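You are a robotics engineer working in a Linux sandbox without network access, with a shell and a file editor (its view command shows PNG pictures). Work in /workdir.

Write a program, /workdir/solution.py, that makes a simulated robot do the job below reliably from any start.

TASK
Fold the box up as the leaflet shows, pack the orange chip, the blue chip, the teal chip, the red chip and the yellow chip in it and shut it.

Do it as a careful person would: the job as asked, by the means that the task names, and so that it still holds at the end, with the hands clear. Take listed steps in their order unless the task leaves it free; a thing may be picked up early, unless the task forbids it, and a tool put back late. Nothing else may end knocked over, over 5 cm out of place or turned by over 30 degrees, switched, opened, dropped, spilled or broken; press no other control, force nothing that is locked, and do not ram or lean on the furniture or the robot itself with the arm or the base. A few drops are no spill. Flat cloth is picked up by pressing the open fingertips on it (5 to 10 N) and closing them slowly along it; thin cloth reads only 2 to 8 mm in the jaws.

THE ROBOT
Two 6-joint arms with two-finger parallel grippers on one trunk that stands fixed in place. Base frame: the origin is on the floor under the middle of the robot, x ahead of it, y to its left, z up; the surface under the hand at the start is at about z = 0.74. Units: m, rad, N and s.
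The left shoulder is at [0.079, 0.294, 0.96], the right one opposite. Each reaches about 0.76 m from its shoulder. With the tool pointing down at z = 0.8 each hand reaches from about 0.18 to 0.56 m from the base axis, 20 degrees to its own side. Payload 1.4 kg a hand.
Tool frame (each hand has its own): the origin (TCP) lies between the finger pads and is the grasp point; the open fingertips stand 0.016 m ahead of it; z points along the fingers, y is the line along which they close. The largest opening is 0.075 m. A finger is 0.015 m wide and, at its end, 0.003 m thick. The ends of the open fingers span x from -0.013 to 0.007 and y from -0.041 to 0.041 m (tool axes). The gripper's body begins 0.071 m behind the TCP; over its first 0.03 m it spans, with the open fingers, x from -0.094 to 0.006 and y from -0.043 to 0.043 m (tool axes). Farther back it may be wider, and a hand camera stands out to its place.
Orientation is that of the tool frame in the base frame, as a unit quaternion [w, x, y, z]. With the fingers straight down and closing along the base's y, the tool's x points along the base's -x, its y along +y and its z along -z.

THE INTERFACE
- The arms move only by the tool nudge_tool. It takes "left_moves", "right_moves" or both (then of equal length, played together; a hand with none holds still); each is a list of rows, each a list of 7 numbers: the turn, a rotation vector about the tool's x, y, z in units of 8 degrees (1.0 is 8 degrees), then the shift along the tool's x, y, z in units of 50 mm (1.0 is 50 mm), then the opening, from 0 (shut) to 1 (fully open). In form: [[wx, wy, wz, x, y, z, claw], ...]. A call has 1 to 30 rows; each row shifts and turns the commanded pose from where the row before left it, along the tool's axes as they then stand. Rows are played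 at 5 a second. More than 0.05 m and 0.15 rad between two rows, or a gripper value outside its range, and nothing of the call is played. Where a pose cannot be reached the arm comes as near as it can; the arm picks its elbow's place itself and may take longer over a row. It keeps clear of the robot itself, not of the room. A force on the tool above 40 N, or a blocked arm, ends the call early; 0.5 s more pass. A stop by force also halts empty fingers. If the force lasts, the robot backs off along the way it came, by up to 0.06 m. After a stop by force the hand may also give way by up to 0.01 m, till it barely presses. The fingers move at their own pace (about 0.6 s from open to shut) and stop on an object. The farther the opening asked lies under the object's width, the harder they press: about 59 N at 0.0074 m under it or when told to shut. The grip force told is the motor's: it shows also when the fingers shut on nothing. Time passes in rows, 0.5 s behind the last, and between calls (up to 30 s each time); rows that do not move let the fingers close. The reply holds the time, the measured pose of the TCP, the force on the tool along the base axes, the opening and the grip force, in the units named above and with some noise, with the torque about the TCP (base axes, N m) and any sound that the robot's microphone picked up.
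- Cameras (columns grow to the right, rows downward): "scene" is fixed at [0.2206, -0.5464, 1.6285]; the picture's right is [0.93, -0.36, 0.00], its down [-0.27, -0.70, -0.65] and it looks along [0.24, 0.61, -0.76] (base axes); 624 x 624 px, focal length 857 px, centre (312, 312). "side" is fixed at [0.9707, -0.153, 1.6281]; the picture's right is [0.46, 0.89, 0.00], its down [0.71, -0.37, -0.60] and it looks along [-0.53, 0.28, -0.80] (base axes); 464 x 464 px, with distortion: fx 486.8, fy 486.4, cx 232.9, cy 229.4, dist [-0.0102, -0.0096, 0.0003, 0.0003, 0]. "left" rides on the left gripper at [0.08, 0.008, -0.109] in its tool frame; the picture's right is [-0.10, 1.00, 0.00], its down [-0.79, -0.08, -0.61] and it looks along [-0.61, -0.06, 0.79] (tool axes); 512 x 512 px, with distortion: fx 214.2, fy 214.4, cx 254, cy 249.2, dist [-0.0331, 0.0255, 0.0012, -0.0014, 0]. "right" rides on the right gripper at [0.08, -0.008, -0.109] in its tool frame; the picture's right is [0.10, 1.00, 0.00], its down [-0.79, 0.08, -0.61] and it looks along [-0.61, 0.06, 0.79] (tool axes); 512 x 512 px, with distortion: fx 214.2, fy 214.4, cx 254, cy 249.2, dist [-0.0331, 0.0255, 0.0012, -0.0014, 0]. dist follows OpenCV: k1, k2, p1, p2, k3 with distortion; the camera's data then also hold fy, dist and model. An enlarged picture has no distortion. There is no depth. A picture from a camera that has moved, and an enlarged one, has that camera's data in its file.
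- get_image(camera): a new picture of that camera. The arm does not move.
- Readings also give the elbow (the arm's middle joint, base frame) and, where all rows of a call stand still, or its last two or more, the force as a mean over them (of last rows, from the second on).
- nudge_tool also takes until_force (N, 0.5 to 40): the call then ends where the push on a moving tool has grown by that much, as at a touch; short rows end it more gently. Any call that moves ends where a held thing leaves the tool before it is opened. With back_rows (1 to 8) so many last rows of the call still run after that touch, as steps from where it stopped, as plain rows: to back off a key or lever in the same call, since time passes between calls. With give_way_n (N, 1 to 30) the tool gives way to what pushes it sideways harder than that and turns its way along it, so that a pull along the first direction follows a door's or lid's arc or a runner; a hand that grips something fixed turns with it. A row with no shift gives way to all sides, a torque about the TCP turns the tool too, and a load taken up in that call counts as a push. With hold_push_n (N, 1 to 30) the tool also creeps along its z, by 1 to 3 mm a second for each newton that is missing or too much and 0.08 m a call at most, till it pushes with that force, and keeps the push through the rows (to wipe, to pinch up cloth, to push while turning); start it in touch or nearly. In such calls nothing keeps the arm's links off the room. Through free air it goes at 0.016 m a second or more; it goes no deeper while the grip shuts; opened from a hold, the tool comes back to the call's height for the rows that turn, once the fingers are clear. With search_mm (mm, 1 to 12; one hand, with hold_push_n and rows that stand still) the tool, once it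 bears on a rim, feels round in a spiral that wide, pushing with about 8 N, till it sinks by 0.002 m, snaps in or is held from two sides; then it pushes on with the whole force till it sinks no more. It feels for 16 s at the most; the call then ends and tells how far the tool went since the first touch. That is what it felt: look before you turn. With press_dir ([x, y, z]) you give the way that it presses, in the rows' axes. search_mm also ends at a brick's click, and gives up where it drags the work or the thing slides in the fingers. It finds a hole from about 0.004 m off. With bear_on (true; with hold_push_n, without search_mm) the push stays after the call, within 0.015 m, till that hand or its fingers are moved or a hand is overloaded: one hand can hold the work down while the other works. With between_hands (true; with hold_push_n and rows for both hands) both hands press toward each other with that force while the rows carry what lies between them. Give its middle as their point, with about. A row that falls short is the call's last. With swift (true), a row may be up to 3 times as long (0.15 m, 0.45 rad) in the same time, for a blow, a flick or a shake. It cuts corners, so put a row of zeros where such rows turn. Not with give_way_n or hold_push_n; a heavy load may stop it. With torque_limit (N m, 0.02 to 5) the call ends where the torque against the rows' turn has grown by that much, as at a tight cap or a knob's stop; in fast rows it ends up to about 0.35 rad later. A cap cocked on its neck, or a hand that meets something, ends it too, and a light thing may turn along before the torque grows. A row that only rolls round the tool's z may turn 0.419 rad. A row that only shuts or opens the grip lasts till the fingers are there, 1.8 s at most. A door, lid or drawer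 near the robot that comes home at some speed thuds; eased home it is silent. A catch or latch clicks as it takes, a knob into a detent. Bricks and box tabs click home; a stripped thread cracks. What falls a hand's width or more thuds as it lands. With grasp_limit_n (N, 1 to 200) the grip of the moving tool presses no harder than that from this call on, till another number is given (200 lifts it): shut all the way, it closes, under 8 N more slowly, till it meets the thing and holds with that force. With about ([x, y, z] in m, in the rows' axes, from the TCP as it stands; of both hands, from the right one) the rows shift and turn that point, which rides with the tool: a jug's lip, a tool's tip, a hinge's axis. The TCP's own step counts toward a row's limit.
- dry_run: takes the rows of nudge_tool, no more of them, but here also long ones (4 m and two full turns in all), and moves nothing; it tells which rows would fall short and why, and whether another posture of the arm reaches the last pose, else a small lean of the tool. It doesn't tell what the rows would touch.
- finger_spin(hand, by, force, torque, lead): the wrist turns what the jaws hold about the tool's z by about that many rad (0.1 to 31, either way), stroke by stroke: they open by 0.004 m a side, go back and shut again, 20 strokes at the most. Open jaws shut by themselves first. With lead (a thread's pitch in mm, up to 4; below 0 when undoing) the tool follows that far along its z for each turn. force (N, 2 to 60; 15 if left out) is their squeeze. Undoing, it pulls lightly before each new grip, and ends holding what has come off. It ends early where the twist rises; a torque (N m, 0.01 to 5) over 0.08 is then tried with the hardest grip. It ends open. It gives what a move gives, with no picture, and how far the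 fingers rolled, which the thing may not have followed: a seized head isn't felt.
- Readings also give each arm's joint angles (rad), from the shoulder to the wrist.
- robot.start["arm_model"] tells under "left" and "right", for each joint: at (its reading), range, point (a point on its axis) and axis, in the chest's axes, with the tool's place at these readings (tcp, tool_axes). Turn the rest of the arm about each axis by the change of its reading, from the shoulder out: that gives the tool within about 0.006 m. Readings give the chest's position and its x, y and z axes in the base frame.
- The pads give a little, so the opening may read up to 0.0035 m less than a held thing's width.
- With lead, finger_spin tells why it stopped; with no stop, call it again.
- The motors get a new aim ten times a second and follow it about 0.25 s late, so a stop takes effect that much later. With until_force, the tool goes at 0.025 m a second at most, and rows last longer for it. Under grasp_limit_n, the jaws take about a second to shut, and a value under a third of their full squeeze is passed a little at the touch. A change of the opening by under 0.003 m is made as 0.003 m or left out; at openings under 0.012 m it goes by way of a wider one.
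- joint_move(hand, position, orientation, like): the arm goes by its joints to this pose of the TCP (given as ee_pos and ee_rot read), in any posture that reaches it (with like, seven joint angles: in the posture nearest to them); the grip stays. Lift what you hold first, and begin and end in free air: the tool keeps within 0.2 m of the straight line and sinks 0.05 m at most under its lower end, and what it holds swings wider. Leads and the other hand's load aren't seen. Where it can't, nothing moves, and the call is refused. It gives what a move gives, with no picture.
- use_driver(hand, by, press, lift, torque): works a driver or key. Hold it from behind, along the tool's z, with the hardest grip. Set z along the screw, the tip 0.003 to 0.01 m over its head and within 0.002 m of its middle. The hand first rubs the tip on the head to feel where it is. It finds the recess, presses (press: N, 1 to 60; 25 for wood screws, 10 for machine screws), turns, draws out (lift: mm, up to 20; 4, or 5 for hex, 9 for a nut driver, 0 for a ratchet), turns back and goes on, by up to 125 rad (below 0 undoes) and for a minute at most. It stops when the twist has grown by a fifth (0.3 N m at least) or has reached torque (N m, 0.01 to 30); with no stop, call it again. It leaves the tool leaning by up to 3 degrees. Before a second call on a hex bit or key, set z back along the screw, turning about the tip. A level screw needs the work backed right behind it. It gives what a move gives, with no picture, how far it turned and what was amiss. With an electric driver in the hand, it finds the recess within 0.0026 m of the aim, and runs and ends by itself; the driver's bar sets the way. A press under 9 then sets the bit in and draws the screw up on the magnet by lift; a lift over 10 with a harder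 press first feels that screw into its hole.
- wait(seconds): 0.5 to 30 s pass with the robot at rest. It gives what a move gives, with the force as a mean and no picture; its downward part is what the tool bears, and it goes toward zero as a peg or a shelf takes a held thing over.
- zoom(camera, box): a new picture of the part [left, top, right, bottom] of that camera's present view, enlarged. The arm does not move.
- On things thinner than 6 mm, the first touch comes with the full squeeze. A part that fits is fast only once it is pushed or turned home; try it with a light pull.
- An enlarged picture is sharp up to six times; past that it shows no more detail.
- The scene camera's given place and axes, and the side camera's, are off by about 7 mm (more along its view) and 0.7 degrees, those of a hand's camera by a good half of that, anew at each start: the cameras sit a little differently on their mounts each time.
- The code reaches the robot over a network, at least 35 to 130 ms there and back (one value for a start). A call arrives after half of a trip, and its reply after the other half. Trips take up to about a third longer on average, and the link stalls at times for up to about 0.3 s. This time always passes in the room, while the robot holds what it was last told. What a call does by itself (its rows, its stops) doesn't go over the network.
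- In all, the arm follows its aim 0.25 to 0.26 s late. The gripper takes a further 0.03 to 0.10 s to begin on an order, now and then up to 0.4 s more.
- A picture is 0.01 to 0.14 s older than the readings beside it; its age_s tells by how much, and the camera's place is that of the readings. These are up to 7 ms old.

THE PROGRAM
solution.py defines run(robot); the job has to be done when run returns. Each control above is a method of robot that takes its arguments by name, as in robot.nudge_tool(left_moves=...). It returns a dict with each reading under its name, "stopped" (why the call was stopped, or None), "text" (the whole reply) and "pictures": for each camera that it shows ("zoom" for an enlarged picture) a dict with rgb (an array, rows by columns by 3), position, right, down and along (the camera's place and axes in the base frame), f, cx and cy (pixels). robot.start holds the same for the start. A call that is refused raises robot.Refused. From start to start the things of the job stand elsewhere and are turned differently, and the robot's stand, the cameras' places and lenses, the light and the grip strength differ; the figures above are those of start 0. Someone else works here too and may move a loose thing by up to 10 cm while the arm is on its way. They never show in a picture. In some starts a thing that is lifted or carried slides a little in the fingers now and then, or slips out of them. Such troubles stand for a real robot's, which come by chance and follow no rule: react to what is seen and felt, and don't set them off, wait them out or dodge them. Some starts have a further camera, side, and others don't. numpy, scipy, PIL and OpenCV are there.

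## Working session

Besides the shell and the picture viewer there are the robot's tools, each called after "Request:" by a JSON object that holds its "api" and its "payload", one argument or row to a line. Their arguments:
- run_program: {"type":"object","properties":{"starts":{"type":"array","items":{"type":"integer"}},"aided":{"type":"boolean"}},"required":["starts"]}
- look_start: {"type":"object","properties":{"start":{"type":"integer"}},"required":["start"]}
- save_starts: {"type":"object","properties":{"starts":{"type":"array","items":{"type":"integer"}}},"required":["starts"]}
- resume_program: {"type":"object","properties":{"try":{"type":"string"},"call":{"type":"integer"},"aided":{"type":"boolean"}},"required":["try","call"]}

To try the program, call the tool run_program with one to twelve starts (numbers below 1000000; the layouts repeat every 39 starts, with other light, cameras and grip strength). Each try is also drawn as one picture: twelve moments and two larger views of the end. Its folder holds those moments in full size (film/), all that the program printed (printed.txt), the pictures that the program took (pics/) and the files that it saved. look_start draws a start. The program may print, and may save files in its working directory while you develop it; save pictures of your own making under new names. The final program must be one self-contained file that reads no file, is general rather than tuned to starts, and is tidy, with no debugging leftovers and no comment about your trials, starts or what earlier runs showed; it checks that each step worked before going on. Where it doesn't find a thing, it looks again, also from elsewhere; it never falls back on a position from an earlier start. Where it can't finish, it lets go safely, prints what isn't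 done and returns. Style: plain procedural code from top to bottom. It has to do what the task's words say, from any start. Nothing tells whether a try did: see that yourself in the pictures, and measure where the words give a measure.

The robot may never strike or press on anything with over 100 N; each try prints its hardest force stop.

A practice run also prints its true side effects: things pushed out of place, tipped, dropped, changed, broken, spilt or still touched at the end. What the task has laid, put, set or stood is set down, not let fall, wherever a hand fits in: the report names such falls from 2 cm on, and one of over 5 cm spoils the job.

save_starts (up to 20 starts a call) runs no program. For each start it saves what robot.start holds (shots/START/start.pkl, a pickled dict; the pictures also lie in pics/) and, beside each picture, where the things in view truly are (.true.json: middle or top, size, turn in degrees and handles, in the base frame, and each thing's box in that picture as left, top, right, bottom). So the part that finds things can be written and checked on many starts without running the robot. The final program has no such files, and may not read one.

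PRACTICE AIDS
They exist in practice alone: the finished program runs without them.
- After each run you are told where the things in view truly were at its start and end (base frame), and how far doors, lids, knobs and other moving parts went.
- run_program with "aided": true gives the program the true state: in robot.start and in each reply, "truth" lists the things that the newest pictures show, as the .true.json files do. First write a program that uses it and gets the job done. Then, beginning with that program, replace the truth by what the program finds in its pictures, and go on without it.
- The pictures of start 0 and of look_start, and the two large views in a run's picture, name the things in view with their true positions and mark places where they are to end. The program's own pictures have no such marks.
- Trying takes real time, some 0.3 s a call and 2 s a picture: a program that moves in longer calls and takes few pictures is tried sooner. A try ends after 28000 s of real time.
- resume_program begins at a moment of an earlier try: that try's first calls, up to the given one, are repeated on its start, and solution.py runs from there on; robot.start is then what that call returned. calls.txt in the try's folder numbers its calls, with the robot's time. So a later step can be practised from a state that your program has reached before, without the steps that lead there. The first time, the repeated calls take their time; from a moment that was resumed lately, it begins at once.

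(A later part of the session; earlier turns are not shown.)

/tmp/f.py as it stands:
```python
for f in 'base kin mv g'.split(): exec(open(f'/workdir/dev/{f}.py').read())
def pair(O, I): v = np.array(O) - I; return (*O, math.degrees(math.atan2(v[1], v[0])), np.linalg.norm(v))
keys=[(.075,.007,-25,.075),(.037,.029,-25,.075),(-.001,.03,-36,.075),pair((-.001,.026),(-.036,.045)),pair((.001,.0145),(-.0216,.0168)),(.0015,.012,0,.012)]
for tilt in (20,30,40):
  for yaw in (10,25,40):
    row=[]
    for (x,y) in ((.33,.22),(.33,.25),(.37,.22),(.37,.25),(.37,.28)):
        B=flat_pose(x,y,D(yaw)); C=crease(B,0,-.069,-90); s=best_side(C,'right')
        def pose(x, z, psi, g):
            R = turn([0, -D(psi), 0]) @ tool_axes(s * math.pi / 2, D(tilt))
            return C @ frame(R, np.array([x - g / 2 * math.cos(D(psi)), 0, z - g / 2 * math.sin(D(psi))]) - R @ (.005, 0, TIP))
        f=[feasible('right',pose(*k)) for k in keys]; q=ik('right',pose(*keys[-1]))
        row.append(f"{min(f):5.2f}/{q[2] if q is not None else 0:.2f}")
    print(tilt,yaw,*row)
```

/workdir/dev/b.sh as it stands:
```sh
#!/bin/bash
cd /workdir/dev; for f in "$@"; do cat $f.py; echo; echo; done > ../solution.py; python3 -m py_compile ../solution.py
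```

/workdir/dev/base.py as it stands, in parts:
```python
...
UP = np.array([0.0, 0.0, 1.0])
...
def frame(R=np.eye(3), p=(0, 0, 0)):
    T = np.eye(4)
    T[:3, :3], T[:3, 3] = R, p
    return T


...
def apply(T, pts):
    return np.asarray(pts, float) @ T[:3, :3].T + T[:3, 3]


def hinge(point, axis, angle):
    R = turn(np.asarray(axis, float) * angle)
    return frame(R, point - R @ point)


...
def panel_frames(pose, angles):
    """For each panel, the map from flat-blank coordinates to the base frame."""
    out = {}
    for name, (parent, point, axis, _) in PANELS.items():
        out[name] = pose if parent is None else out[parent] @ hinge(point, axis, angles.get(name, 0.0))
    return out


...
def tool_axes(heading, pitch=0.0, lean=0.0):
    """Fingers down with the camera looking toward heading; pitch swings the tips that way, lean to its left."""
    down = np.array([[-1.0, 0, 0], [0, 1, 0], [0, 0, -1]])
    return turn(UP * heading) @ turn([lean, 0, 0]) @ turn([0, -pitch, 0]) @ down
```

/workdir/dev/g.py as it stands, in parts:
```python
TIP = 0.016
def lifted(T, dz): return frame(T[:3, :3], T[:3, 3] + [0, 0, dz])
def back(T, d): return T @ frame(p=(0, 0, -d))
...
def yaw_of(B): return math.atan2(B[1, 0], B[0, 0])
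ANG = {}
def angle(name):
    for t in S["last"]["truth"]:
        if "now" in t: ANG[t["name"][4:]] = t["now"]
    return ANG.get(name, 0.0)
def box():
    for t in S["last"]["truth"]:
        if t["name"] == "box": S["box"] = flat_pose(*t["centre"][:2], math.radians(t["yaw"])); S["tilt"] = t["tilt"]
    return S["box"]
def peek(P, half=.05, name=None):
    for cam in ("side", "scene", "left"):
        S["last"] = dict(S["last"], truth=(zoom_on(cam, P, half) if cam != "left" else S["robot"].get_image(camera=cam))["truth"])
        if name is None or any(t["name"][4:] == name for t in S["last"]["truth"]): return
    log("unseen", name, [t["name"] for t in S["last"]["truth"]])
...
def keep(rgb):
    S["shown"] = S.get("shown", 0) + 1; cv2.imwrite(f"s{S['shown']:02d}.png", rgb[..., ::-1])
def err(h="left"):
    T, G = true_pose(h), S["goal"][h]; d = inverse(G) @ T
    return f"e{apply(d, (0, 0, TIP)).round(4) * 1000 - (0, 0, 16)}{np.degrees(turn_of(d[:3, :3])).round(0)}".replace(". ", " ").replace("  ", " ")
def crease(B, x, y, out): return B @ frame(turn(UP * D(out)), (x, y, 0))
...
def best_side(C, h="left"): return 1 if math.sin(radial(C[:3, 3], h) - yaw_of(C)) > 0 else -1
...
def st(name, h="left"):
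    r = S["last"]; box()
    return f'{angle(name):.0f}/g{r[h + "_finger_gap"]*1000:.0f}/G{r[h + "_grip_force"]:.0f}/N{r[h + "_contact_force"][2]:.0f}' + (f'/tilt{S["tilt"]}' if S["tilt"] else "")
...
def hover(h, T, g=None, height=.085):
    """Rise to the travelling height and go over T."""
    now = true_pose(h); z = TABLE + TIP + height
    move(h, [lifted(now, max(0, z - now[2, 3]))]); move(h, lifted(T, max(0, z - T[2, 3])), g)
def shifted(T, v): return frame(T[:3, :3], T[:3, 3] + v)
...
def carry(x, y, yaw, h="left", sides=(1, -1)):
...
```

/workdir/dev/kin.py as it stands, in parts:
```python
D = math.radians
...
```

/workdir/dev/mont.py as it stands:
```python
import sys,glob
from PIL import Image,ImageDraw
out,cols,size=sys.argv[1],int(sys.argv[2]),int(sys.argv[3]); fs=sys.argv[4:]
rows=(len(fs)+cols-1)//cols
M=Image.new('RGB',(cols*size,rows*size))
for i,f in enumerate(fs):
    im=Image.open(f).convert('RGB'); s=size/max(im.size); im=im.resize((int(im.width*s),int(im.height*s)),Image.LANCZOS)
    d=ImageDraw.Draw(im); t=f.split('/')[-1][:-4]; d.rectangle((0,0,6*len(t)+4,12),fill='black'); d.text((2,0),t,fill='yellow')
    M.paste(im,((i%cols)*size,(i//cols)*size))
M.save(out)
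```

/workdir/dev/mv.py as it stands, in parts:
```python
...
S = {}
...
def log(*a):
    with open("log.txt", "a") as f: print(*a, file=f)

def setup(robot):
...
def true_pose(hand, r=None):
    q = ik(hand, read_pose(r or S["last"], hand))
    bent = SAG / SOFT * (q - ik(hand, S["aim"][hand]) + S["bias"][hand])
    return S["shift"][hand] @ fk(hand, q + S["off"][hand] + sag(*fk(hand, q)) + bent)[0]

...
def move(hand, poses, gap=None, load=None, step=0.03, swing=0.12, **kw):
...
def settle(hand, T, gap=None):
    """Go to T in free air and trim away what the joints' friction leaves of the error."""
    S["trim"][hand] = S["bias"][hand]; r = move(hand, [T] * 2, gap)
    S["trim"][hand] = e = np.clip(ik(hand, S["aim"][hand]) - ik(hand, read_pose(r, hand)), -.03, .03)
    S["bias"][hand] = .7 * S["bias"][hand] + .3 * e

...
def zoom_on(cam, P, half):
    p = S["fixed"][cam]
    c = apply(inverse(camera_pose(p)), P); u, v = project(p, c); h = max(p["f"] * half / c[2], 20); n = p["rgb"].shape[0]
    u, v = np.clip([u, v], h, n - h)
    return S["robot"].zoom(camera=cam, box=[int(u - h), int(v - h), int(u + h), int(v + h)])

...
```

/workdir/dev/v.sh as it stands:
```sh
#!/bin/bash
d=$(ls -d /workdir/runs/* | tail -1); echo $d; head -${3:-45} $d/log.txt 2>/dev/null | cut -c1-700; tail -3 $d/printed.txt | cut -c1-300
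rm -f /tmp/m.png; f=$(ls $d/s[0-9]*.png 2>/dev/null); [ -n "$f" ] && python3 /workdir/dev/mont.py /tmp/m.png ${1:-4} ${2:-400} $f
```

```bash
cd /workdir; dev/v.sh 3 500
```

```text
/workdir/runs/064_start12
carried 0.0025 [0.368 0.227] -9
unseen right lid wing ['box', 'orange chip', 'box inside', 'blue chip', 'teal chip', 'red chip', 'yellow chip', 'box right side', 'box right back ear', 'box right front ear', 'box wall top', 'box inner wall', 'box front wall', 'chip board', 'box back wall', 'box left back ear']
roll right lid wing 0/g62/G0/N22 2/g53/G16/N22 set 2/g53/G11/N21 rolled 51 42/g50/G7/N26 rest 16.2 [0.369 0.227]
roll right lid wing 16/g75/G0/N14 18/g65/G10/N16 rolled 46 64/g41/G2/N13 d29 end24:53/g33/G11/N14 held 53/g33/G12/N14 rest 36.8 [0.354 0.222]
roll right lid wing 37/g75/G0/N14 38/g64/G4/N13 rolled 45 108/g39/G0/N16 d30 end24:136/g21/G0/N13 held 131/g24/G0/N12 rest 74.2 [0.354 0.222]
roll right lid wing 74/g69/G0/N16 78/g53/G0/N16 rolled 61 95/g54/G0/N21 d42 end32:140/g32/G0/N18 held 140/g32/G0/N16 rest 83.3 [0.354 0.222]
roll right lid wing 83/g63/G0/N15 88/g48/G2/N15 rolled 61 97/g54/G0/N19 d42 end30:144/g31/G0/N19 held 144/g31/G0/N18 rest 85.5 [0.354 0.222]
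roll left lid wing 0/g62/G0/N21 0/g51/G4/N19 set 0/g48/G8/N17 rolled 48 35/g44/G5/N20 rest 11.3 [0.349 0.223]
roll left lid wing 11/g75/G0/N17 11/g61/G0/N17 set 11/g59/G10/N16 rolled 48 71/g44/G5/N18 rest 33.2 [0.345 0.223]
roll left lid wing 33/g74/G0/N18 33/g61/G0/N17 rolled 45 94/g38/G0/N21 d29 end23:117/g22/G0/N18 held 117/g22/G0/N18 rest 66.3 [0.344 0.223]
roll left lid wing 66/g74/G0/N19 66/g59/G0/N15 rolled 62 78/g55/G0/N18 d43 end33:107/g32/G0/N17 held 107/g32/G0/N18 rest 66.3 [0.343 0.223]
roll left lid wing 66/g74/G0/N18 66/g62/G0/N17 rolled 62 81/g55/G0/N21 d43 end31:121/g32/G1/N21 held 121/g32/G1/N22 rest 71.5 [0.342 0.223]
roll left lid wing 72/g69/G0/N16 71/g54/G0/N21 rolled 60 83/g53/G0/N18 d41 end27:130/g28/G1/N21 held 130/g28/G1/N20 rest 77.4 [0.34  0.224]
roll left lid wing 77/g66/G0/N18 77/g49/G3/N15 rolled 59 88/g52/G0/N20 d39 end23:150/g24/G1/N22 held 150/g24/G0/N22 rest 89.9 [0.34  0.223]
roll lid flap 0/g62/G0/N20 0/g53/G15/N21 set 1/g53/G10/N19 rolled 50 7/g44/G0/N22 rest 6.9 [0.339 0.225]
roll lid flap 7/g75/G0/N17 7/g64/G15/N19 set 8/g63/G10/N18 rolled 51 70/g48/G4/N13 rest 32.8 [0.339 0.219]
roll lid flap 33/g74/G0/N20 33/g62/G4/N20 rolled 45 105/g39/G0/N21 d30 end24:128/g24/G0/N21 held 128/g24/G0/N21 rest 72.4 [0.339 0.22 ]
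roll lid flap 72/g69/G0/N21 72/g58/G0/N21 rolled 61 92/g54/G0/N22 d43 end26:151/g27/G0/N22 held 151/g26/G0/N21 rest 89.9 [0.339 0.221]
roll lid flap 90/g58/G0/N18 90/g46/G0/N19 rolled 61 104/g55/G0/N26 d43 end22:166/g23/G0/N29 held 166/g23/G0/N29 rest 99.5 [0.34  0.223]
```

```bash
cd /workdir/dev; tail -1 ../runs/064_start12/calls.txt; cat >> g.py <<'E'
def tilt_up(h="left", k=1, to=88):
    B = box(); G = frame(p=(k * .0965, 0, .027)) @ frame(tool_axes(math.pi / 2, D(48)))
    hover(h, B @ G, .035, .09); settle(h, lifted(B @ G, .04)); move(h, B @ G); move(h, [B @ G] * 3, 0, grasp_limit_n=200)
    def at(a): return B @ hinge(np.array([0, .069, 0]), (-1, 0, 0), D(a)) @ G
    for a in (30, 60, to):
        move(h, [at(x) for x in np.linspace(a - 25, a, 5)]); peek(apply(B, (0, .09, .02)), .05, "back wall"); log("tilt", a, st("back wall"), angle("lid"), err(h))
    keep(zoom_on("side", B[:3, 3], .25)["pictures"]["zoom"]["rgb"])
    S["last"] = S["robot"].wait(seconds=15)
    move(h, [at(x) for x in np.linspace(to, 0, 14)] + [at(0)]); move(h, [at(0)] * 2, .035); hover(h, at(0), None, .09)
    peek(apply(B, (0, .09, .02)), .05, "back wall"); log("rest", st("back wall"), angle("lid"), box()[:2, 3])
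def all_angles(B):
    for P in ((0, .07, .03), (.09, 0, .05), (-.09, 0, .05), (0, -.06, .05)): peek(apply(B, P), .03); angle("")
    return " ".join(f"{k}={v:.0f}" for k, v in ANG.items() if "lid" in k or "back" in k)
def shut(h="left"):
    B = box(); C = crease(B, 0, -.069, -90); s = best_side(C, "right"); a0 = angle("back wall")
    A = C @ frame(tool_axes(s * math.pi / 2, D(40)), (-.003, 0, .034))
    hover("right", A, .035); settle("right", lifted(A, .035)); move("right", A); move("right", [A] * 3, 0, grasp_limit_n=20)
    def tip(a, b, pitch=33):
        F = panel_frames(B, {"back": D(a), "lid": D(b)})["lid"]
        P = apply(F, (0, .217, -.0015)) if a + b >= 90 else apply(F, (0, .2422, -.0015)) - .025 * UP
        R = tool_axes(yaw_of(B) - math.pi / 2, D(pitch)); return frame(R, P - R @ (-.003, 0, TIP))
    T = shifted(tip(a0, 0), B[:3, 1] * .015); now = true_pose(h)
    move(h, lifted(now, .95 - now[2, 3])); move(h, lifted(T, .95 - T[2, 3]), .05); move(h, T)
    for pts in ([(a, 0) for a in np.linspace(a0, 90, 8)], [(90, b) for b in (8, 16, 24, 32, 40)], [(90, b) for b in (45, 50)]):
        move(h, [tip(*p) for p in pts]); log(pts[-1], all_angles(B), err(h)); keep(zoom_on("side", B[:3, 3], .2)["pictures"]["zoom"]["rgb"])
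    move("right", [A] * 2, .035, grasp_limit_n=200); move("right", [back(A, .03), lifted(back(A, .05), .02), shifted(lifted(back(A, .05), .02), -B[:3, 1] * .1)])
    for b in (60, 70, 80, 90):
        move(h, [tip(90, x, 33 - (x - 50) / 2) for x in (b - 7, b - 3, b, b)]); log(b, all_angles(B), err(h), box()[:2, 3]); keep(zoom_on("side", B[:3, 3], .15)["pictures"]["zoom"]["rgb"])
    T = tip(90, 90, 13); move(h, [T] * 3, load=(8 * UP, (0, 0, TIP))); S["last"] = S["robot"].wait(seconds=20); log("pressed", all_angles(B), err(h))
    move(h, [lifted(T, z) for z in (0, .005, .01, .02, .03, .05, .08, .12)]); log("free", all_angles(B)); S["last"] = S["robot"].wait(seconds=20); log("later", all_angles(B))
    keep(zoom_on("side", B[:3, 3], .15)["pictures"]["zoom"]["rgb"])
E
cat > e7.py <<'E'
def run(robot):
    setup(robot); box(); carry(.36, .225, 15)
    tilt_up(); shut()
E
./b.sh base kin mv g e7
```

```text
575 1105.8 s zoom
```

Request:
{"api": "resume_program", "payload": {
  "try": "runs/064_start12",
  "call": 575,
  "aided": true
}}

```text
start 12: the program crashed; ended at 1124 s after 14 calls; force stops 0; side effects: none; picture: runs/065_start12/film.png
truly, at the start (base frame, m): box middle [0.392, 0.09, 0.741], turned 3.0 degrees; orange chip middle [0.257, -0.189, 0.757], turned -89.0 degrees; box inside top [0.392, 0.092, 0.743], turned 3.0 degrees; blue chip middle [0.297, -0.281, 0.757], turned -94.0 degrees; teal chip middle [0.345, -0.193, 0.757], turned -92.0 degrees; red chip middle [0.385, -0.284, 0.757], turned -88.0 degrees; yellow chip middle [0.433, -0.196, 0.757], turned -95.0 degrees; chip board middle [0.343, -0.238, 0.744], turned -92.0 degrees; box left front ear middle [0.278, -0.011, 0.741], turned to -0.0 degrees (shut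 90.0, open 0.0); box left side middle [0.273, 0.083, 0.741], turned to 0.0 degrees (shut 90.0, open 0.0); box front wall middle [0.397, -0.002, 0.741], turned to -0.0 degrees (shut 90.0, open 0.0); box wall top middle [0.398, -0.028, 0.741], turned to -0.0 degrees (shut 90.0, open 0.0); box inner wall middle [0.4, -0.053, 0.741], turned to 0.0 degrees (shut 90.0, open 0.0); box left back ear middle [0.268, 0.174, 0.741], turned to 0.0 degrees (shut 90.0, open 0.0); yellow cloth middle [0.461, -0.409, 0.757], its own corners [[0.449, -0.427, 0.754], [0.337, -0.405, 0.749], [0.501, -0.349, 0.741], [0.576, -0.455, 0.741]], 28% lying open; box back wall middle [0.386, 0.182, 0.741], turned to -0.0 degrees (shut 90.0, open 0.0)
truly, at the end (base frame, m): box middle [0.359, 0.222, 0.742], turned 14.0 degrees; orange chip middle [0.257, -0.189, 0.757], turned -89.0 degrees; box inside top [0.359, 0.224, 0.743], turned 14.0 degrees; blue chip middle [0.297, -0.281, 0.757], turned -94.0 degrees; teal chip middle [0.345, -0.193, 0.757], turned -92.0 degrees; red chip middle [0.385, -0.284, 0.757], turned -88.0 degrees; yellow chip middle [0.433, -0.196, 0.757], turned -95.0 degrees; box left side middle [0.265, 0.199, 0.764], turned to 88.9 degrees (shut 90.0, open 0.0); box left front ear middle [0.309, 0.142, 0.765], turned to 89.6 degrees (shut 90.0, open 0.0); box left back ear middle [0.274, 0.27, 0.764], turned to 86.7 degrees (shut 90.0, open 0.0); box wall top middle [0.375, 0.158, 0.787], turned to 85.3 degrees (shut 90.0, open 0.0); box inner wall middle [0.374, 0.162, 0.765], turned to 93.8 degrees (shut 90.0, open 0.0); box front wall middle [0.376, 0.155, 0.764], turned to 89.4 degrees (shut 90.0, open 0.0); chip board middle [0.343, -0.238, 0.744], turned -92.0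 degrees; box back wall middle [0.337, 0.311, 0.742], turned to 0.0 degrees (shut 90.0, open 0.0); box right back ear middle [0.412, 0.306, 0.764], turned to 82.8 degrees (shut 90.0, open 0.0)
truly, parts that move: box left front ear turns from 90 (shut) to 0 (open) degrees: -0 at the start, -0 to 89.6 on the way, 89.6 at the end; box left side turns from 90 (shut) to 0 (open) degrees: 0 at the start, 0 to 88.9 on the way, 88.9 at the end; box front wall turns from 90 (shut) to 0 (open) degrees: -0 at the start, -0 to 89.7 on the way, 89.4 at the end; box wall top turns from 90 (shut) to 0 (open) degrees: -0 at the start, -0 to 85.3 on the way, 85.3 at the end; box inner wall turns from 90 (shut) to 0 (open) degrees: 0 at the start, 0 to 94.1 on the way, 93.8 at the end; box left back ear turns from 90 (shut) to 0 (open) degrees: 0 at the start, 0 to 87.2 on the way, 86.7 at the end; box back wall turns from 90 (shut) to 0 (open) degrees: -0 at the start, -0.2 to 0.6 on the way, 0 at the end; box right side turns from 90 (shut) to 0 (open) degrees: 88.9 at the start, 88.9 to 88.9 on the way, 88.9 at the end
Traceback (most recent call last):
  File "solution.py", line 514, in run
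    tilt_up(); shut()
    ~~~~~~~^^
  File "solution.py", line 481, in tilt_up
    hover(h, B @ G, .035, .09); settle(h, lifted(B @ G, .04)); move(h, B @ G); move(h, [B @ G] * 3, 0, grasp_limit_n=200)
    ~~~~~^^^^^^^^^^^^^^^^^^^^^
  File "solution.py", line 341, in hover
    move(h, [lifted(now, max(0, z - now[2, 3]))]); move(h, lifted(T, max(0, z - T[2, 3])), g)
                                                   ~~~~^^^^^^^^^^^^^^^^^^^^^^^^^^^^^^^^^^^^^^
  File "solution.py", line 224, in move
    b = to_aim(hand, b, ld)
  File "solution.py", line 203, in to_aim
    if (q < LOW).any() or (q > HIGH).any(): raise RuntimeError(f"out of reach {hand} {T[:3, 3].round(3)} {q.round(2)}")
                                            ^^^^^^^^^^^^^^^^^^^^^^^^^^^^^^^^^^^^^^^^^^^^^^^^^^^^^^^^^^^^^^^^^^^^^^^^^^^
RuntimeError: out of reach left [0.453 0.245 0.846] [0.35 0.98 1.06 1.69 2.29 2.39]
```

```bash
cd /workdir; dev/v.sh 3 450
```

```text
/workdir/runs/065_start12
carried 0.0025 [0.359 0.222] 14
    if (q < LOW).any() or (q > HIGH).any(): raise RuntimeError(f"out of reach {hand} {T[:3, 3].round(3)} {q.round(2)}")
                                            ^^^^^^^^^^^^^^^^^^^^^^^^^^^^^^^^^^^^^^^^^^^^^^^^^^^^^^^^^^^^^^^^^^^^^^^^^^^
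RuntimeError: out of reach left [0.453 0.245 0.846] [0.35 0.98 1.06 1.69 2.29 2.39]
```

```bash
cd /workdir/dev; cat > e7.py <<'E'
def run(robot):
    setup(robot); box(); carry(.35, .24, -20)
    tilt_up(); carry(.36, .225, 15); shut()
E
./b.sh base kin mv g e7
```

```text
(no output)
```

Request:
{"api": "resume_program", "payload": {
  "try": "runs/064_start12",
  "call": 575,
  "aided": true
}}

```text
start 12: the program crashed; ended at 1194 s after 48 calls; force stops 0; side effects: sample box front is still touched; sample box inner is still touched; picture: runs/066_start12/film.png
truly, at the start (base frame, m): box middle [0.392, 0.09, 0.741], turned 3.0 degrees; orange chip middle [0.257, -0.189, 0.757], turned -89.0 degrees; box inside top [0.392, 0.092, 0.743], turned 3.0 degrees; blue chip middle [0.297, -0.281, 0.757], turned -94.0 degrees; teal chip middle [0.345, -0.193, 0.757], turned -92.0 degrees; red chip middle [0.385, -0.284, 0.757], turned -88.0 degrees; yellow chip middle [0.433, -0.196, 0.757], turned -95.0 degrees; chip board middle [0.343, -0.238, 0.744], turned -92.0 degrees; box left front ear middle [0.278, -0.011, 0.741], turned to -0.0 degrees (shut 90.0, open 0.0); box left side middle [0.273, 0.083, 0.741], turned to 0.0 degrees (shut 90.0, open 0.0); box front wall middle [0.397, -0.002, 0.741], turned to -0.0 degrees (shut 90.0, open 0.0); box wall top middle [0.398, -0.028, 0.741], turned to -0.0 degrees (shut 90.0, open 0.0); box inner wall middle [0.4, -0.053, 0.741], turned to 0.0 degrees (shut 90.0, open 0.0); box left back ear middle [0.268, 0.174, 0.741], turned to 0.0 degrees (shut 90.0, open 0.0); yellow cloth middle [0.461, -0.409, 0.757], its own corners [[0.449, -0.427, 0.754], [0.337, -0.405, 0.749], [0.501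, -0.349, 0.741], [0.576, -0.455, 0.741]], 28% lying open; box back wall middle [0.386, 0.182, 0.741], turned to -0.0 degrees (shut 90.0, open 0.0)
truly, at the end (base frame, m): box middle [0.357, 0.228, 0.742], turned 14.0 degrees; orange chip middle [0.257, -0.189, 0.757], turned -89.0 degrees; box inside top [0.357, 0.23, 0.743], turned 14.0 degrees; blue chip middle [0.297, -0.281, 0.757], turned -94.0 degrees; teal chip middle [0.345, -0.193, 0.757], turned -92.0 degrees; red chip middle [0.385, -0.284, 0.757], turned -88.0 degrees; yellow chip middle [0.433, -0.196, 0.757], turned -95.0 degrees; box inner wall middle [0.373, 0.167, 0.765], turned to 94.6 degrees (shut 90.0, open 0.0); box front wall middle [0.374, 0.161, 0.765], turned to 89.5 degrees (shut 90.0, open 0.0); box wall top middle [0.374, 0.164, 0.787], turned to 85.9 degrees (shut 90.0, open 0.0); box left front ear middle [0.307, 0.147, 0.765], turned to 89.6 degrees (shut 90.0, open 0.0); box right front ear middle [0.44, 0.181, 0.765], turned to 89.6 degrees (shut 90.0, open 0.0); box left side middle [0.263, 0.204, 0.764], turned to 88.9 degrees (shut 90.0, open 0.0); box right side middle [0.451, 0.252, 0.764], turned to 89.2 degrees (shut 90.0, open 0.0); box left back ear middle [0.271, 0.275, 0.764], turned to 87.2 degrees (shut 90.0, open 0.0); box right back ear middle [0.41, 0.312, 0.764], turned to 85.1 degrees (shut 90.0, open 0.0)
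truly, parts that move: box left front ear turns from 90 (shut) to 0 (open) degrees: -0 at the start, -0 to 89.6 on the way, 89.6 at the end; box left side turns from 90 (shut) to 0 (open) degrees: 0 at the start, 0 to 88.9 on the way, 88.9 at the end; box front wall turns from 90 (shut) to 0 (open) degrees: -0 at the start, -0 to 89.5 on the way, 89.5 at the end; box wall top turns from 90 (shut) to 0 (open) degrees: -0 at the start, -0 to 85.9 on the way, 85.9 at the end; box inner wall turns from 90 (shut) to 0 (open) degrees: 0 at the start, 0 to 94.6 on the way, 94.6 at the end; box left back ear turns from 90 (shut) to 0 (open) degrees: 0 at the start, 0 to 87.2 on the way, 87.2 at the end; box back wall turns from 90 (shut) to 0 (open) degrees: -0 at the start, -0.5 to 86.9 on the way, 41.3 at the end; box lid flap turns from 90 (shut) to 0 (open) degrees: 99.5 at the start, 99.5 to 99.5 on the way, 99.5 at the end
Traceback (most recent call last):
  File "solution.py", line 514, in run
    tilt_up(); carry(.36, .225, 15); shut()
                                     ~~~~^^
  File "solution.py", line 501, in shut
    move(h, lifted(now, .95 - now[2, 3])); move(h, lifted(T, .95 - T[2, 3]), .05); move(h, T)
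                                           ~~~~^^^^^^^^^^^^^^^^^^^^^^^^^^^^^^^^^^
  File "solution.py", line 224, in move
    b = to_aim(hand, b, ld)
  File "solution.py", line 203, in to_aim
    if (q < LOW).any() or (q > HIGH).any(): raise RuntimeError(f"out of reach {hand} {T[:3, 3].round(3)} {q.round(2)}")
                                            ^^^^^^^^^^^^^^^^^^^^^^^^^^^^^^^^^^^^^^^^^^^^^^^^^^^^^^^^^^^^^^^^^^^^^^^^^^^
RuntimeError: out of reach left [0.303 0.446 0.95 ] [-0.69  0.22  1.73  1.5   1.1  -2.06]
```

```bash
cd /workdir; dev/v.sh 3 450
```

```text
/workdir/runs/066_start12
carried 0.0025 [0.347 0.241] -20
tilt 30 22/g2/G51/N1/tilt26 0.0 e[-12.2  1.7  5.3][-1 -4 -2.]
tilt 60 56/g2/G51/N5/tilt56 0.0 e[-13.5  0.4 -0.2][-0 -4 -2.]
tilt 88 87/g2/G52/N4/tilt87 0.3 e[-3.5 0 -0.8][ 1 -1 -1.]
rest 41/g35/G0/N-1 0.3 [0.343 0.241]
carried 0.0025 [0.358 0.227] 14
    if (q < LOW).any() or (q > HIGH).any(): raise RuntimeError(f"out of reach {hand} {T[:3, 3].round(3)} {q.round(2)}")
                                            ^^^^^^^^^^^^^^^^^^^^^^^^^^^^^^^^^^^^^^^^^^^^^^^^^^^^^^^^^^^^^^^^^^^^^^^^^^^
RuntimeError: out of reach left [0.303 0.446 0.95 ] [-0.69  0.22  1.73  1.5   1.1  -2.06]
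```

```bash
cd /workdir/dev; tail -9 ../runs/066_start12/calls.txt; python3 - <<'E'
s=open('g.py').read()
s=s.replace('R = tool_axes(yaw_of(B) - math.pi / 2, D(pitch)); return frame(R, P - R @ (-.003, 0, TIP))','R = tool_axes(yaw_of(B), 0, -D(pitch)); return frame(R, P - R @ (.002, 0, TIP))')
s=s.replace('move(h, lifted(T, .95 - T[2, 3]), .05)','move(h, lifted(T, .95 - T[2, 3]), 0)')
s=s.replace('s = best_side(C, "right"); a0 = angle("back wall")','s = best_side(C, "right"); all_angles(B); a0 = angle("back wall")')
open('g.py','w').write(s)
E
cat > e7.py <<'E'
def run(robot):
    setup(robot); box(); shut()
E
./b.sh base kin mv g e7
```

```text
615 1182.1 s nudge_tool
616 1183.3 s nudge_tool
617 1184.2 s nudge_tool
618 1185.0 s nudge_tool
619 1188.2 s nudge_tool
620 1189.5 s nudge_tool
621 1190.5 s nudge_tool
622 1193.0 s nudge_tool
623 1194.4 s nudge_tool
```

Request:
{"api": "resume_program", "payload": {
  "try": "runs/066_start12",
  "call": 617,
  "aided": true
}}

```text
start 12: the program crashed; ended at 1197 s after 12 calls; force stops 0; side effects: sample box front is still touched; sample box inner is still touched; picture: runs/067_start12/film.png
truly, at the start (base frame, m): box middle [0.392, 0.09, 0.741], turned 3.0 degrees; orange chip middle [0.257, -0.189, 0.757], turned -89.0 degrees; box inside top [0.392, 0.092, 0.743], turned 3.0 degrees; blue chip middle [0.297, -0.281, 0.757], turned -94.0 degrees; teal chip middle [0.345, -0.193, 0.757], turned -92.0 degrees; red chip middle [0.385, -0.284, 0.757], turned -88.0 degrees; yellow chip middle [0.433, -0.196, 0.757], turned -95.0 degrees; chip board middle [0.343, -0.238, 0.744], turned -92.0 degrees; box left front ear middle [0.278, -0.011, 0.741], turned to -0.0 degrees (shut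 90.0, open 0.0); box left side middle [0.273, 0.083, 0.741], turned to 0.0 degrees (shut 90.0, open 0.0); box front wall middle [0.397, -0.002, 0.741], turned to -0.0 degrees (shut 90.0, open 0.0); box wall top middle [0.398, -0.028, 0.741], turned to -0.0 degrees (shut 90.0, open 0.0); box inner wall middle [0.4, -0.053, 0.741], turned to 0.0 degrees (shut 90.0, open 0.0); box left back ear middle [0.268, 0.174, 0.741], turned to 0.0 degrees (shut 90.0, open 0.0); yellow cloth middle [0.461, -0.409, 0.757], its own corners [[0.449, -0.427, 0.754], [0.337, -0.405, 0.749], [0.501, -0.349, 0.741], [0.576, -0.455, 0.741]], 28% lying open; box back wall middle [0.386, 0.182, 0.741], turned to -0.0 degrees (shut 90.0, open 0.0)
truly, at the end (base frame, m): box middle [0.358, 0.229, 0.742], turned 14.0 degrees; orange chip middle [0.257, -0.189, 0.757], turned -89.0 degrees; box inside top [0.358, 0.231, 0.744], turned 14.0 degrees; blue chip middle [0.297, -0.281, 0.757], turned -94.0 degrees; teal chip middle [0.345, -0.193, 0.757], turned -92.0 degrees; red chip middle [0.385, -0.284, 0.757], turned -88.0 degrees; yellow chip middle [0.433, -0.196, 0.757], turned -95.0 degrees; box inner wall middle [0.373, 0.168, 0.766], turned to 94.9 degrees (shut 90.0, open 0.0); box front wall middle [0.375, 0.162, 0.765], turned to 89.5 degrees (shut 90.0, open 0.0); box wall top middle [0.374, 0.165, 0.788], turned to 85.7 degrees (shut 90.0, open 0.0); box left front ear middle [0.307, 0.149, 0.766], turned to 89.6 degrees (shut 90.0, open 0.0); box right front ear middle [0.44, 0.181, 0.765], turned to 89.6 degrees (shut 90.0, open 0.0); box left side middle [0.264, 0.207, 0.765], turned to 88.9 degrees (shut 90.0, open 0.0); box right side middle [0.453, 0.252, 0.765], turned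 to 89.2 degrees (shut 90.0, open 0.0); box left back ear middle [0.273, 0.278, 0.765], turned to 87.0 degrees (shut 90.0, open 0.0); box back wall middle [0.338, 0.313, 0.757], turned to 40.7 degrees (shut 90.0, open 0.0)
truly, parts that move: box left front ear turns from 90 (shut) to 0 (open) degrees: -0 at the start, -0 to 89.6 on the way, 89.6 at the end; box left side turns from 90 (shut) to 0 (open) degrees: 0 at the start, 0 to 88.9 on the way, 88.9 at the end; box front wall turns from 90 (shut) to 0 (open) degrees: -0 at the start, -0 to 89.5 on the way, 89.5 at the end; box wall top turns from 90 (shut) to 0 (open) degrees: -0 at the start, -0 to 85.7 on the way, 85.7 at the end; box inner wall turns from 90 (shut) to 0 (open) degrees: 0 at the start, 0 to 94.9 on the way, 94.9 at the end; box left back ear turns from 90 (shut) to 0 (open) degrees: 0 at the start, 0 to 87 on the way, 87 at the end; box back wall turns from 90 (shut) to 0 (open) degrees: -0 at the start, -0.5 to 86.9 on the way, 40.7 at the end; box lid flap turns from 90 (shut) to 0 (open) degrees: 99.5 at the start, 99.5 to 99.5 on the way, 99.5 at the end
Traceback (most recent call last):
  File "solution.py", line 513, in run
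    setup(robot); box(); shut()
                         ~~~~^^
  File "solution.py", line 501, in shut
    move(h, lifted(now, .95 - now[2, 3])); move(h, lifted(T, .95 - T[2, 3]), 0); move(h, T)
                                           ~~~~^^^^^^^^^^^^^^^^^^^^^^^^^^^^^^^^
  File "solution.py", line 224, in move
    b = to_aim(hand, b, ld)
  File "solution.py", line 203, in to_aim
    if (q < LOW).any() or (q > HIGH).any(): raise RuntimeError(f"out of reach {hand} {T[:3, 3].round(3)} {q.round(2)}")
                                            ^^^^^^^^^^^^^^^^^^^^^^^^^^^^^^^^^^^^^^^^^^^^^^^^^^^^^^^^^^^^^^^^^^^^^^^^^^^
RuntimeError: out of reach left [0.309 0.447 0.95 ] [-0.71  0.47  1.48  1.53  1.11 -0.53]
```

```bash
cd /workdir; dev/v.sh 4 400
```

```text
/workdir/runs/067_start12
    if (q < LOW).any() or (q > HIGH).any(): raise RuntimeError(f"out of reach {hand} {T[:3, 3].round(3)} {q.round(2)}")
                                            ^^^^^^^^^^^^^^^^^^^^^^^^^^^^^^^^^^^^^^^^^^^^^^^^^^^^^^^^^^^^^^^^^^^^^^^^^^^
RuntimeError: out of reach left [0.309 0.447 0.95 ] [-0.71  0.47  1.48  1.53  1.11 -0.53]
```

View /tmp/m.png

```text
The path /tmp/m.png does not exist. Please provide a valid path.
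```

```bash
cd /workdir/dev; python3 - <<'E'
s=open('g.py').read()
s=s.replace('move(h, lifted(now, .95 - now[2, 3])); move(h, lifted(T, .95 - T[2, 3]), 0); move(h, T)','move(h, frame(tool_axes(0, .3), (*now[:2, 3], .93))); move(h, frame(tool_axes(yaw_of(B), .3), (*T[:2, 3], .93)), 0); move(h, T)')
open('g.py','w').write(s)
E
./b.sh base kin mv g e7
```

```text
(no output)
```

Request:
{"api": "resume_program", "payload": {
  "try": "runs/066_start12",
  "call": 617,
  "aided": true
}}

```text
start 12: the program ran to its end; ended at 1269 s after 75 calls; force stops 0; side effects: none; picture: runs/068_start12/film.png
truly, at the start (base frame, m): box middle [0.392, 0.09, 0.741], turned 3.0 degrees; orange chip middle [0.257, -0.189, 0.757], turned -89.0 degrees; box inside top [0.392, 0.092, 0.743], turned 3.0 degrees; blue chip middle [0.297, -0.281, 0.757], turned -94.0 degrees; teal chip middle [0.345, -0.193, 0.757], turned -92.0 degrees; red chip middle [0.385, -0.284, 0.757], turned -88.0 degrees; yellow chip middle [0.433, -0.196, 0.757], turned -95.0 degrees; chip board middle [0.343, -0.238, 0.744], turned -92.0 degrees; box left front ear middle [0.278, -0.011, 0.741], turned to -0.0 degrees (shut 90.0, open 0.0); box left side middle [0.273, 0.083, 0.741], turned to 0.0 degrees (shut 90.0, open 0.0); box front wall middle [0.397, -0.002, 0.741], turned to -0.0 degrees (shut 90.0, open 0.0); box wall top middle [0.398, -0.028, 0.741], turned to -0.0 degrees (shut 90.0, open 0.0); box inner wall middle [0.4, -0.053, 0.741], turned to 0.0 degrees (shut 90.0, open 0.0); box left back ear middle [0.268, 0.174, 0.741], turned to 0.0 degrees (shut 90.0, open 0.0); yellow cloth middle [0.461, -0.409, 0.757], its own corners [[0.449, -0.427, 0.754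], [0.337, -0.405, 0.749], [0.501, -0.349, 0.741], [0.576, -0.455, 0.741]], 28% lying open; box back wall middle [0.386, 0.182, 0.741], turned to -0.0 degrees (shut 90.0, open 0.0)
truly, at the end (base frame, m): box middle [0.374, 0.192, 0.741], turned 12.0 degrees; orange chip middle [0.257, -0.189, 0.757], turned -89.0 degrees; box inside top [0.374, 0.194, 0.743], turned 12.0 degrees; blue chip middle [0.297, -0.281, 0.757], turned -94.0 degrees; teal chip middle [0.345, -0.193, 0.757], turned -92.0 degrees; red chip middle [0.385, -0.284, 0.757], turned -88.0 degrees; yellow chip middle [0.433, -0.196, 0.757], turned -95.0 degrees; box lid flap middle [0.365, 0.236, 0.892], turned to 99.2 degrees (shut 90.0, open 0.0); box wall top middle [0.388, 0.128, 0.787], turned to 86.3 degrees (shut 90.0, open 0.0); box left front ear middle [0.321, 0.113, 0.764], turned to 89.6 degrees (shut 90.0, open 0.0); box front wall middle [0.389, 0.125, 0.764], turned to 89.4 degrees (shut 90.0, open 0.0); box inner wall middle [0.387, 0.132, 0.765], turned to 92.8 degrees (shut 90.0, open 0.0); box lid middle [0.357, 0.27, 0.838], turned to 54.9 degrees (shut 90.0, open 0.0); box left lid wing middle [0.271, 0.234, 0.836], turned to 89.6 degrees (shut 90.0, open 0.0); box right front ear middle [0.455, 0.142, 0.764], turned to 89.6 degrees (shut 90.0, open 0.0); box right lid wing middle [0.452, 0.273, 0.836], turned to 85.5 degrees (shut 90.0, open 0.0)
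truly, parts that move: box left front ear turns from 90 (shut) to 0 (open) degrees: -0 at the start, -0 to 89.6 on the way, 89.6 at the end; box left side turns from 90 (shut) to 0 (open) degrees: 0 at the start, 0 to 89.3 on the way, 89.3 at the end; box front wall turns from 90 (shut) to 0 (open) degrees: -0 at the start, -0 to 90 on the way, 89.4 at the end; box wall top turns from 90 (shut) to 0 (open) degrees: -0 at the start, -0 to 86.3 on the way, 86.3 at the end; box inner wall turns from 90 (shut) to 0 (open) degrees: 0 at the start, 0 to 94.6 on the way, 92.8 at the end; box left back ear turns from 90 (shut) to 0 (open) degrees: 0 at the start, 0 to 90 on the way, 90 at the end; box back wall turns from 90 (shut) to 0 (open) degrees: -0 at the start, -0 to 90.5 on the way, 90 at the end; box right side turns from 90 (shut) to 0 (open) degrees: 89.2 at the start, 89.2 to 89.2 on the way, 89.2 at the end
```

```bash
cd /workdir; dev/v.sh 4 400
```

```text
/workdir/runs/068_start12
(np.float64(90.0), 0) right back ear=85 right lid wing=85 back wall=41 lid flap=99 lid=6 left lid wing=90 e[ 3.4 4.3 -0.6][-1 1 1.]
(90, 40) right back ear=85 right lid wing=85 back wall=41 lid flap=112 lid=35 left lid wing=90 e[ 6.1 4.4 -4 ][-1 1 0.]
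(90, 50) right back ear=85 right lid wing=85 back wall=41 lid flap=128 lid=46 left lid wing=90 e[ 5.4 3.1 -3.5][-1 1 0.]
60 right back ear=85 right lid wing=87 back wall=90 lid flap=100 lid=53 left lid wing=90 e[ 5.4 -4.7 -3.3][ 2 1 -0.] [0.364 0.214]
70 right back ear=85 right lid wing=87 back wall=90 lid flap=100 lid=64 left lid wing=90 e[ 4.6 -4 -2.8][2 1 0.] [0.365 0.214]
80 right back ear=85 right lid wing=87 back wall=90 lid flap=99 lid=76 left lid wing=90 e[ 4.1 -4.1 -2.3][2 1 0.] [0.365 0.214]
90 right back ear=85 right lid wing=87 back wall=90 lid flap=99 lid=87 left lid wing=90 e[ 3.1 -4.6 -2.8][2 1 0.] [0.365 0.215]
pressed right back ear=85 right lid wing=87 back wall=90 lid flap=99 lid=92 left lid wing=90 e[2 2.1 2.9][-0 0 0.]
free right back ear=85 right lid wing=86 back wall=90 lid flap=99 lid=55 left lid wing=90
later right back ear=85 right lid wing=86 back wall=90 lid flap=99 lid=55 left lid wing=90
```

View /tmp/m.png

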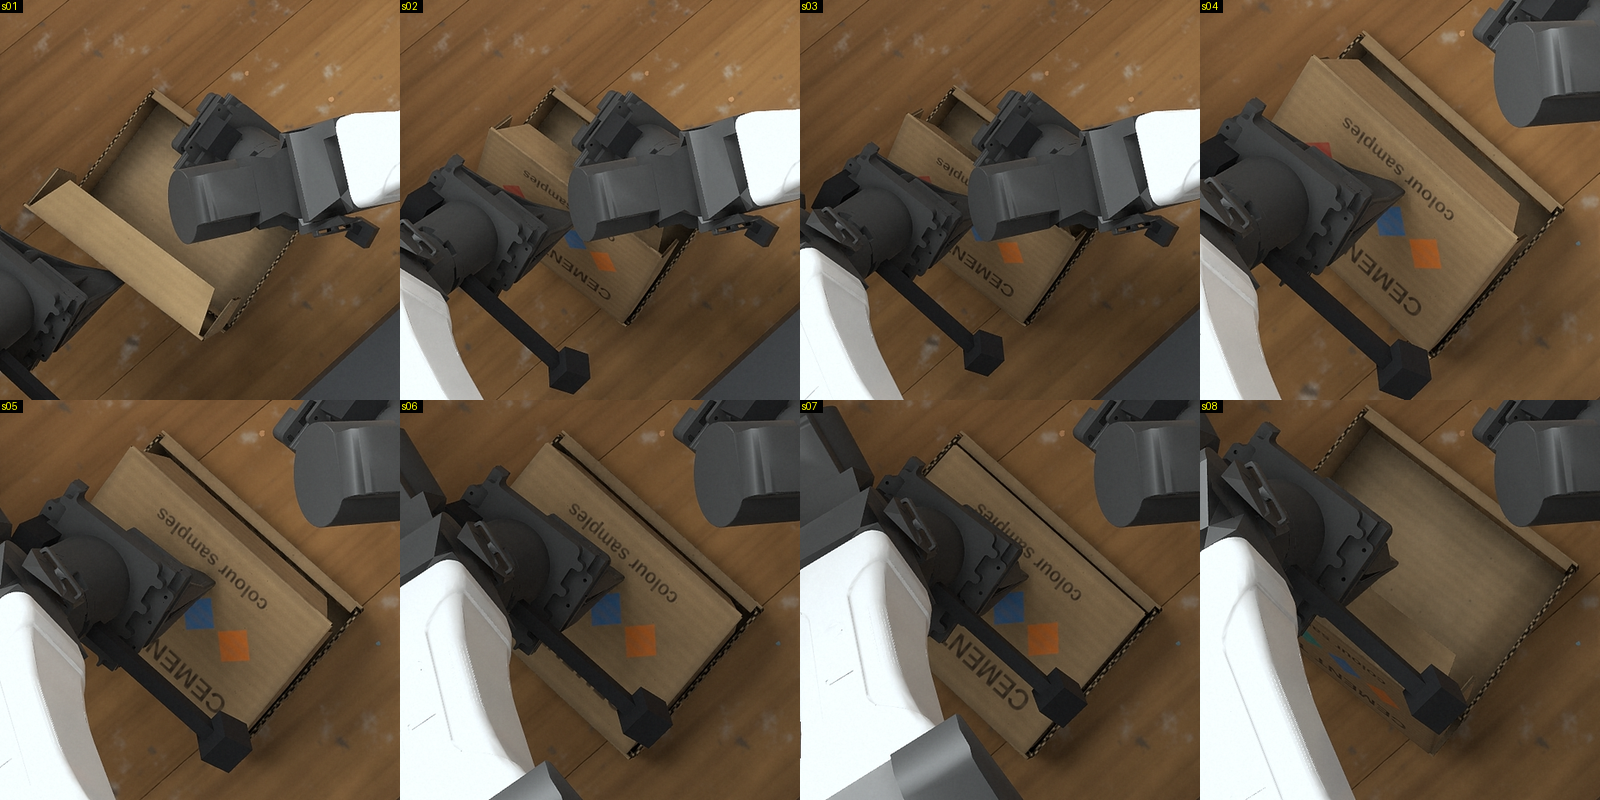

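```bash
cd /workdir; tail -32 runs/068_start12/calls.txt | tr '\n' ';'
```

```text
661 1217.2 s zoom;662 1217.4 s zoom;663 1217.5 s zoom;664 1219.0 s nudge_tool;665 1219.1 s zoom;666 1219.2 s zoom;667 1219.4 s zoom;668 1219.5 s zoom;669 1219.7 s zoom;670 1221.1 s nudge_tool;671 1221.3 s zoom;672 1221.4 s zoom;673 1221.5 s zoom;674 1221.7 s zoom;675 1221.8 s zoom;676 1223.1 s nudge_tool;677 1243.8 s wait;678 1243.9 s zoom;679 1244.0 s zoom;680 1244.2 s zoom;681 1244.3 s zoom;682 1247.0 s nudge_tool;683 1247.1 s zoom;684 1247.2 s zoom;685 1247.4 s zoom;686 1247.5 s zoom;687 1268.2 s wait;688 1268.3 s zoom;689 1268.6 s zoom;690 1268.7 s zoom;691 1268.9 s zoom;692 1269.0 s zoom;
```

```bash
cd /workdir; ls pics | head; ls runs | head -8; ls runs/00[1-4]*/ runs/00[1-4]*/pics | head -60; python3 - <<'E'
import json
d=json.load(open('/workdir/shots/12/pics/000_scene.true.json')) if __import__('os').path.exists('/workdir/shots/12/pics/000_scene.true.json') else None
print(d if d is None else str(d)[:2500])
E
```

```text
003_start28
004_start14
005_start21
006_start12
006_start37
007_start12
008_start12
009_start12
runs/003_start28/:
calls.txt
film
film.png
pics
printed.txt
solution.py

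runs/003_start28/pics:
000_left.json
000_left.png
000_right.json
000_right.png
000_scene.json
000_scene.png
000_side.json
000_side.png
001_zoom.json
001_zoom.png
002_zoom.json
002_zoom.png
003_zoom.json
003_zoom.png
004_zoom.json
004_zoom.png
005_zoom.json
005_zoom.png
006_zoom.json
006_zoom.png
007_zoom.json
007_zoom.png
008_zoom.json
008_zoom.png
009_zoom.json
009_zoom.png
010_zoom.json
010_zoom.png
011_zoom.json
011_zoom.png

runs/004_start14/:
calls.txt
film
film.png
pics
printed.txt
solution.py

runs/004_start14/pics:
000_left.json
000_left.png
000_right.json
000_right.png
000_scene.json
000_scene.png
000_side.json
000_side.png
016_zoom.json
016_zoom.png
017_zoom.json
{'time_s': 0.0, 'things': [{'name': 'box', 'centre': [0.392, 0.09, 0.741], 'size': [0.193, 0.138, 0.003], 'yaw': 3.0, 'tilt': 0, 'foot_top_z': [0.74, 0.743], 'box': [274, 301, 391, 425]}, {'name': 'orange chip', 'centre': [0.257, -0.189, 0.757], 'size': [0.05, 0.05, 0.016], 'yaw': -89.0, 'tilt': 0, 'foot_top_z': [0.749, 0.765], 'box': [195, 230, 233, 262]}, {'name': 'box inside', 'top': [0.392, 0.092, 0.743], 'size': [0.166, 0.101], 'yaw': 3.0}, {'name': 'blue chip', 'centre': [0.297, -0.281, 0.757], 'size': [0.05, 0.05, 0.016], 'yaw': -94.0, 'tilt': 0, 'foot_top_z': [0.749, 0.765], 'box': [138, 231, 179, 265]}, {'name': 'teal chip', 'centre': [0.345, -0.193, 0.757], 'size': [0.05, 0.05, 0.016], 'yaw': -92.0, 'tilt': 0, 'foot_top_z': [0.749, 0.765], 'box': [170, 264, 210, 299]}, {'name': 'red chip', 'centre': [0.385, -0.284, 0.757], 'size': [0.05, 0.05, 0.016], 'yaw': -88.0, 'tilt': 0, 'foot_top_z': [0.749, 0.765], 'box': [111, 267, 152, 302]}, {'name': 'yellow chip', 'centre': [0.433, -0.196, 0.757], 'size': [0.05, 0.05, 0.016], 'yaw': -95.0, 'tilt': 0, 'foot_top_z': [0.749, 0.765], 'box': [141, 302,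 185, 340]}, {'name': 'chip board', 'centre': [0.343, -0.238, 0.744], 'size': [0.18, 0.26, 0.009], 'yaw': -92.0, 'tilt': 0, 'foot_top_z': [0.74, 0.749], 'box': [83, 212, 248, 355]}, {'name': 'box left front ear', 'centre': [0.278, -0.011, 0.741], 'handles': [[0.289, -0.033, 0.741]], 'moves': 'turns', 'axis': [-1.0, -0.06, 0.0], 'pivot': [0.276, 0.017, 0.741], 'now': -0.0, 'shut_open': [90.0, 0.0], 'box': [282, 277, 321, 300]}, {'name': 'box left side', 'centre': [0.273, 0.083, 0.741], 'moves': 'turns', 'axis': [-0.06, 1.0, 0.0], 'pivot': [0.295, 0.084, 0.741], 'now': 0.0, 'shut_open': [90.0, 0.0], 'box': [314, 281, 396, 321]}, {'name': 'box front wall', 'centre': [0.397, -0.002, 0.741], 'moves': 'turns', 'axis': [-1.0, -0.06, 0.0], 'pivot': [0.396, 0.021, 0.741], 'now': -0.0, 'shut_open': [90.0, 0.0], 'box': [246, 294, 312, 399]}, {'name': 'box wall top', 'centre': [0.398, -0.028, 0.741], 'moves': 'turns', 'axis': [-1.0, -0.06, 0.0], 'pivot': [0.398, -0.024, 0.741], 'now': -0.0, 'shut_open': [90.0, 0.0], 'box': [244, 295, 286, 390]}, {'name': 'box inner wall', 'centre': [0.4, -0.053, 0.741], 'handles': [[0.401, -0.067, 0.741]], 'moves': 'turns', 'axis': [-1.0, -0.06, 0.0], 'pivot': [0.399, -0.031, 0.741], 'now': 0.0, 'shut_open': [90.0, 0.0], 'box': [219, 290, 283, 389]}, {'name': 'box left back ear', 'centre': [0.268, 0.174, 0.741], 'handles': [[0.276, 0.194,
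```

```bash
cd /workdir; ls runs/003_start28/pics/*.png runs/004_start14/pics/*.png | tr '\n' ' '; python3 dev/mont.py /tmp/m.png 5 320 runs/003_start28/pics/0[01]*_zoom.png
```

```text
runs/003_start28/pics/000_left.png runs/003_start28/pics/000_right.png runs/003_start28/pics/000_scene.png runs/003_start28/pics/000_side.png runs/003_start28/pics/001_zoom.png runs/003_start28/pics/002_zoom.png runs/003_start28/pics/003_zoom.png runs/003_start28/pics/004_zoom.png runs/003_start28/pics/005_zoom.png runs/003_start28/pics/006_zoom.png runs/003_start28/pics/007_zoom.png runs/003_start28/pics/008_zoom.png runs/003_start28/pics/009_zoom.png runs/003_start28/pics/010_zoom.png runs/003_start28/pics/011_zoom.png runs/004_start14/pics/000_left.png runs/004_start14/pics/000_right.png runs/004_start14/pics/000_scene.png runs/004_start14/pics/000_side.png runs/004_start14/pics/016_zoom.png runs/004_start14/pics/017_zoom.png runs/004_start14/pics/019_zoom.png runs/004_start14/pics/020_zoom.png runs/004_start14/pics/023_zoom.png runs/004_start14/pics/024_zoom.png runs/004_start14/pics/026_zoom.png runs/004_start14/pics/027_zoom.png runs/004_start14/pics/029_left.png runs/004_start14/pics/030_zoom.png 
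```

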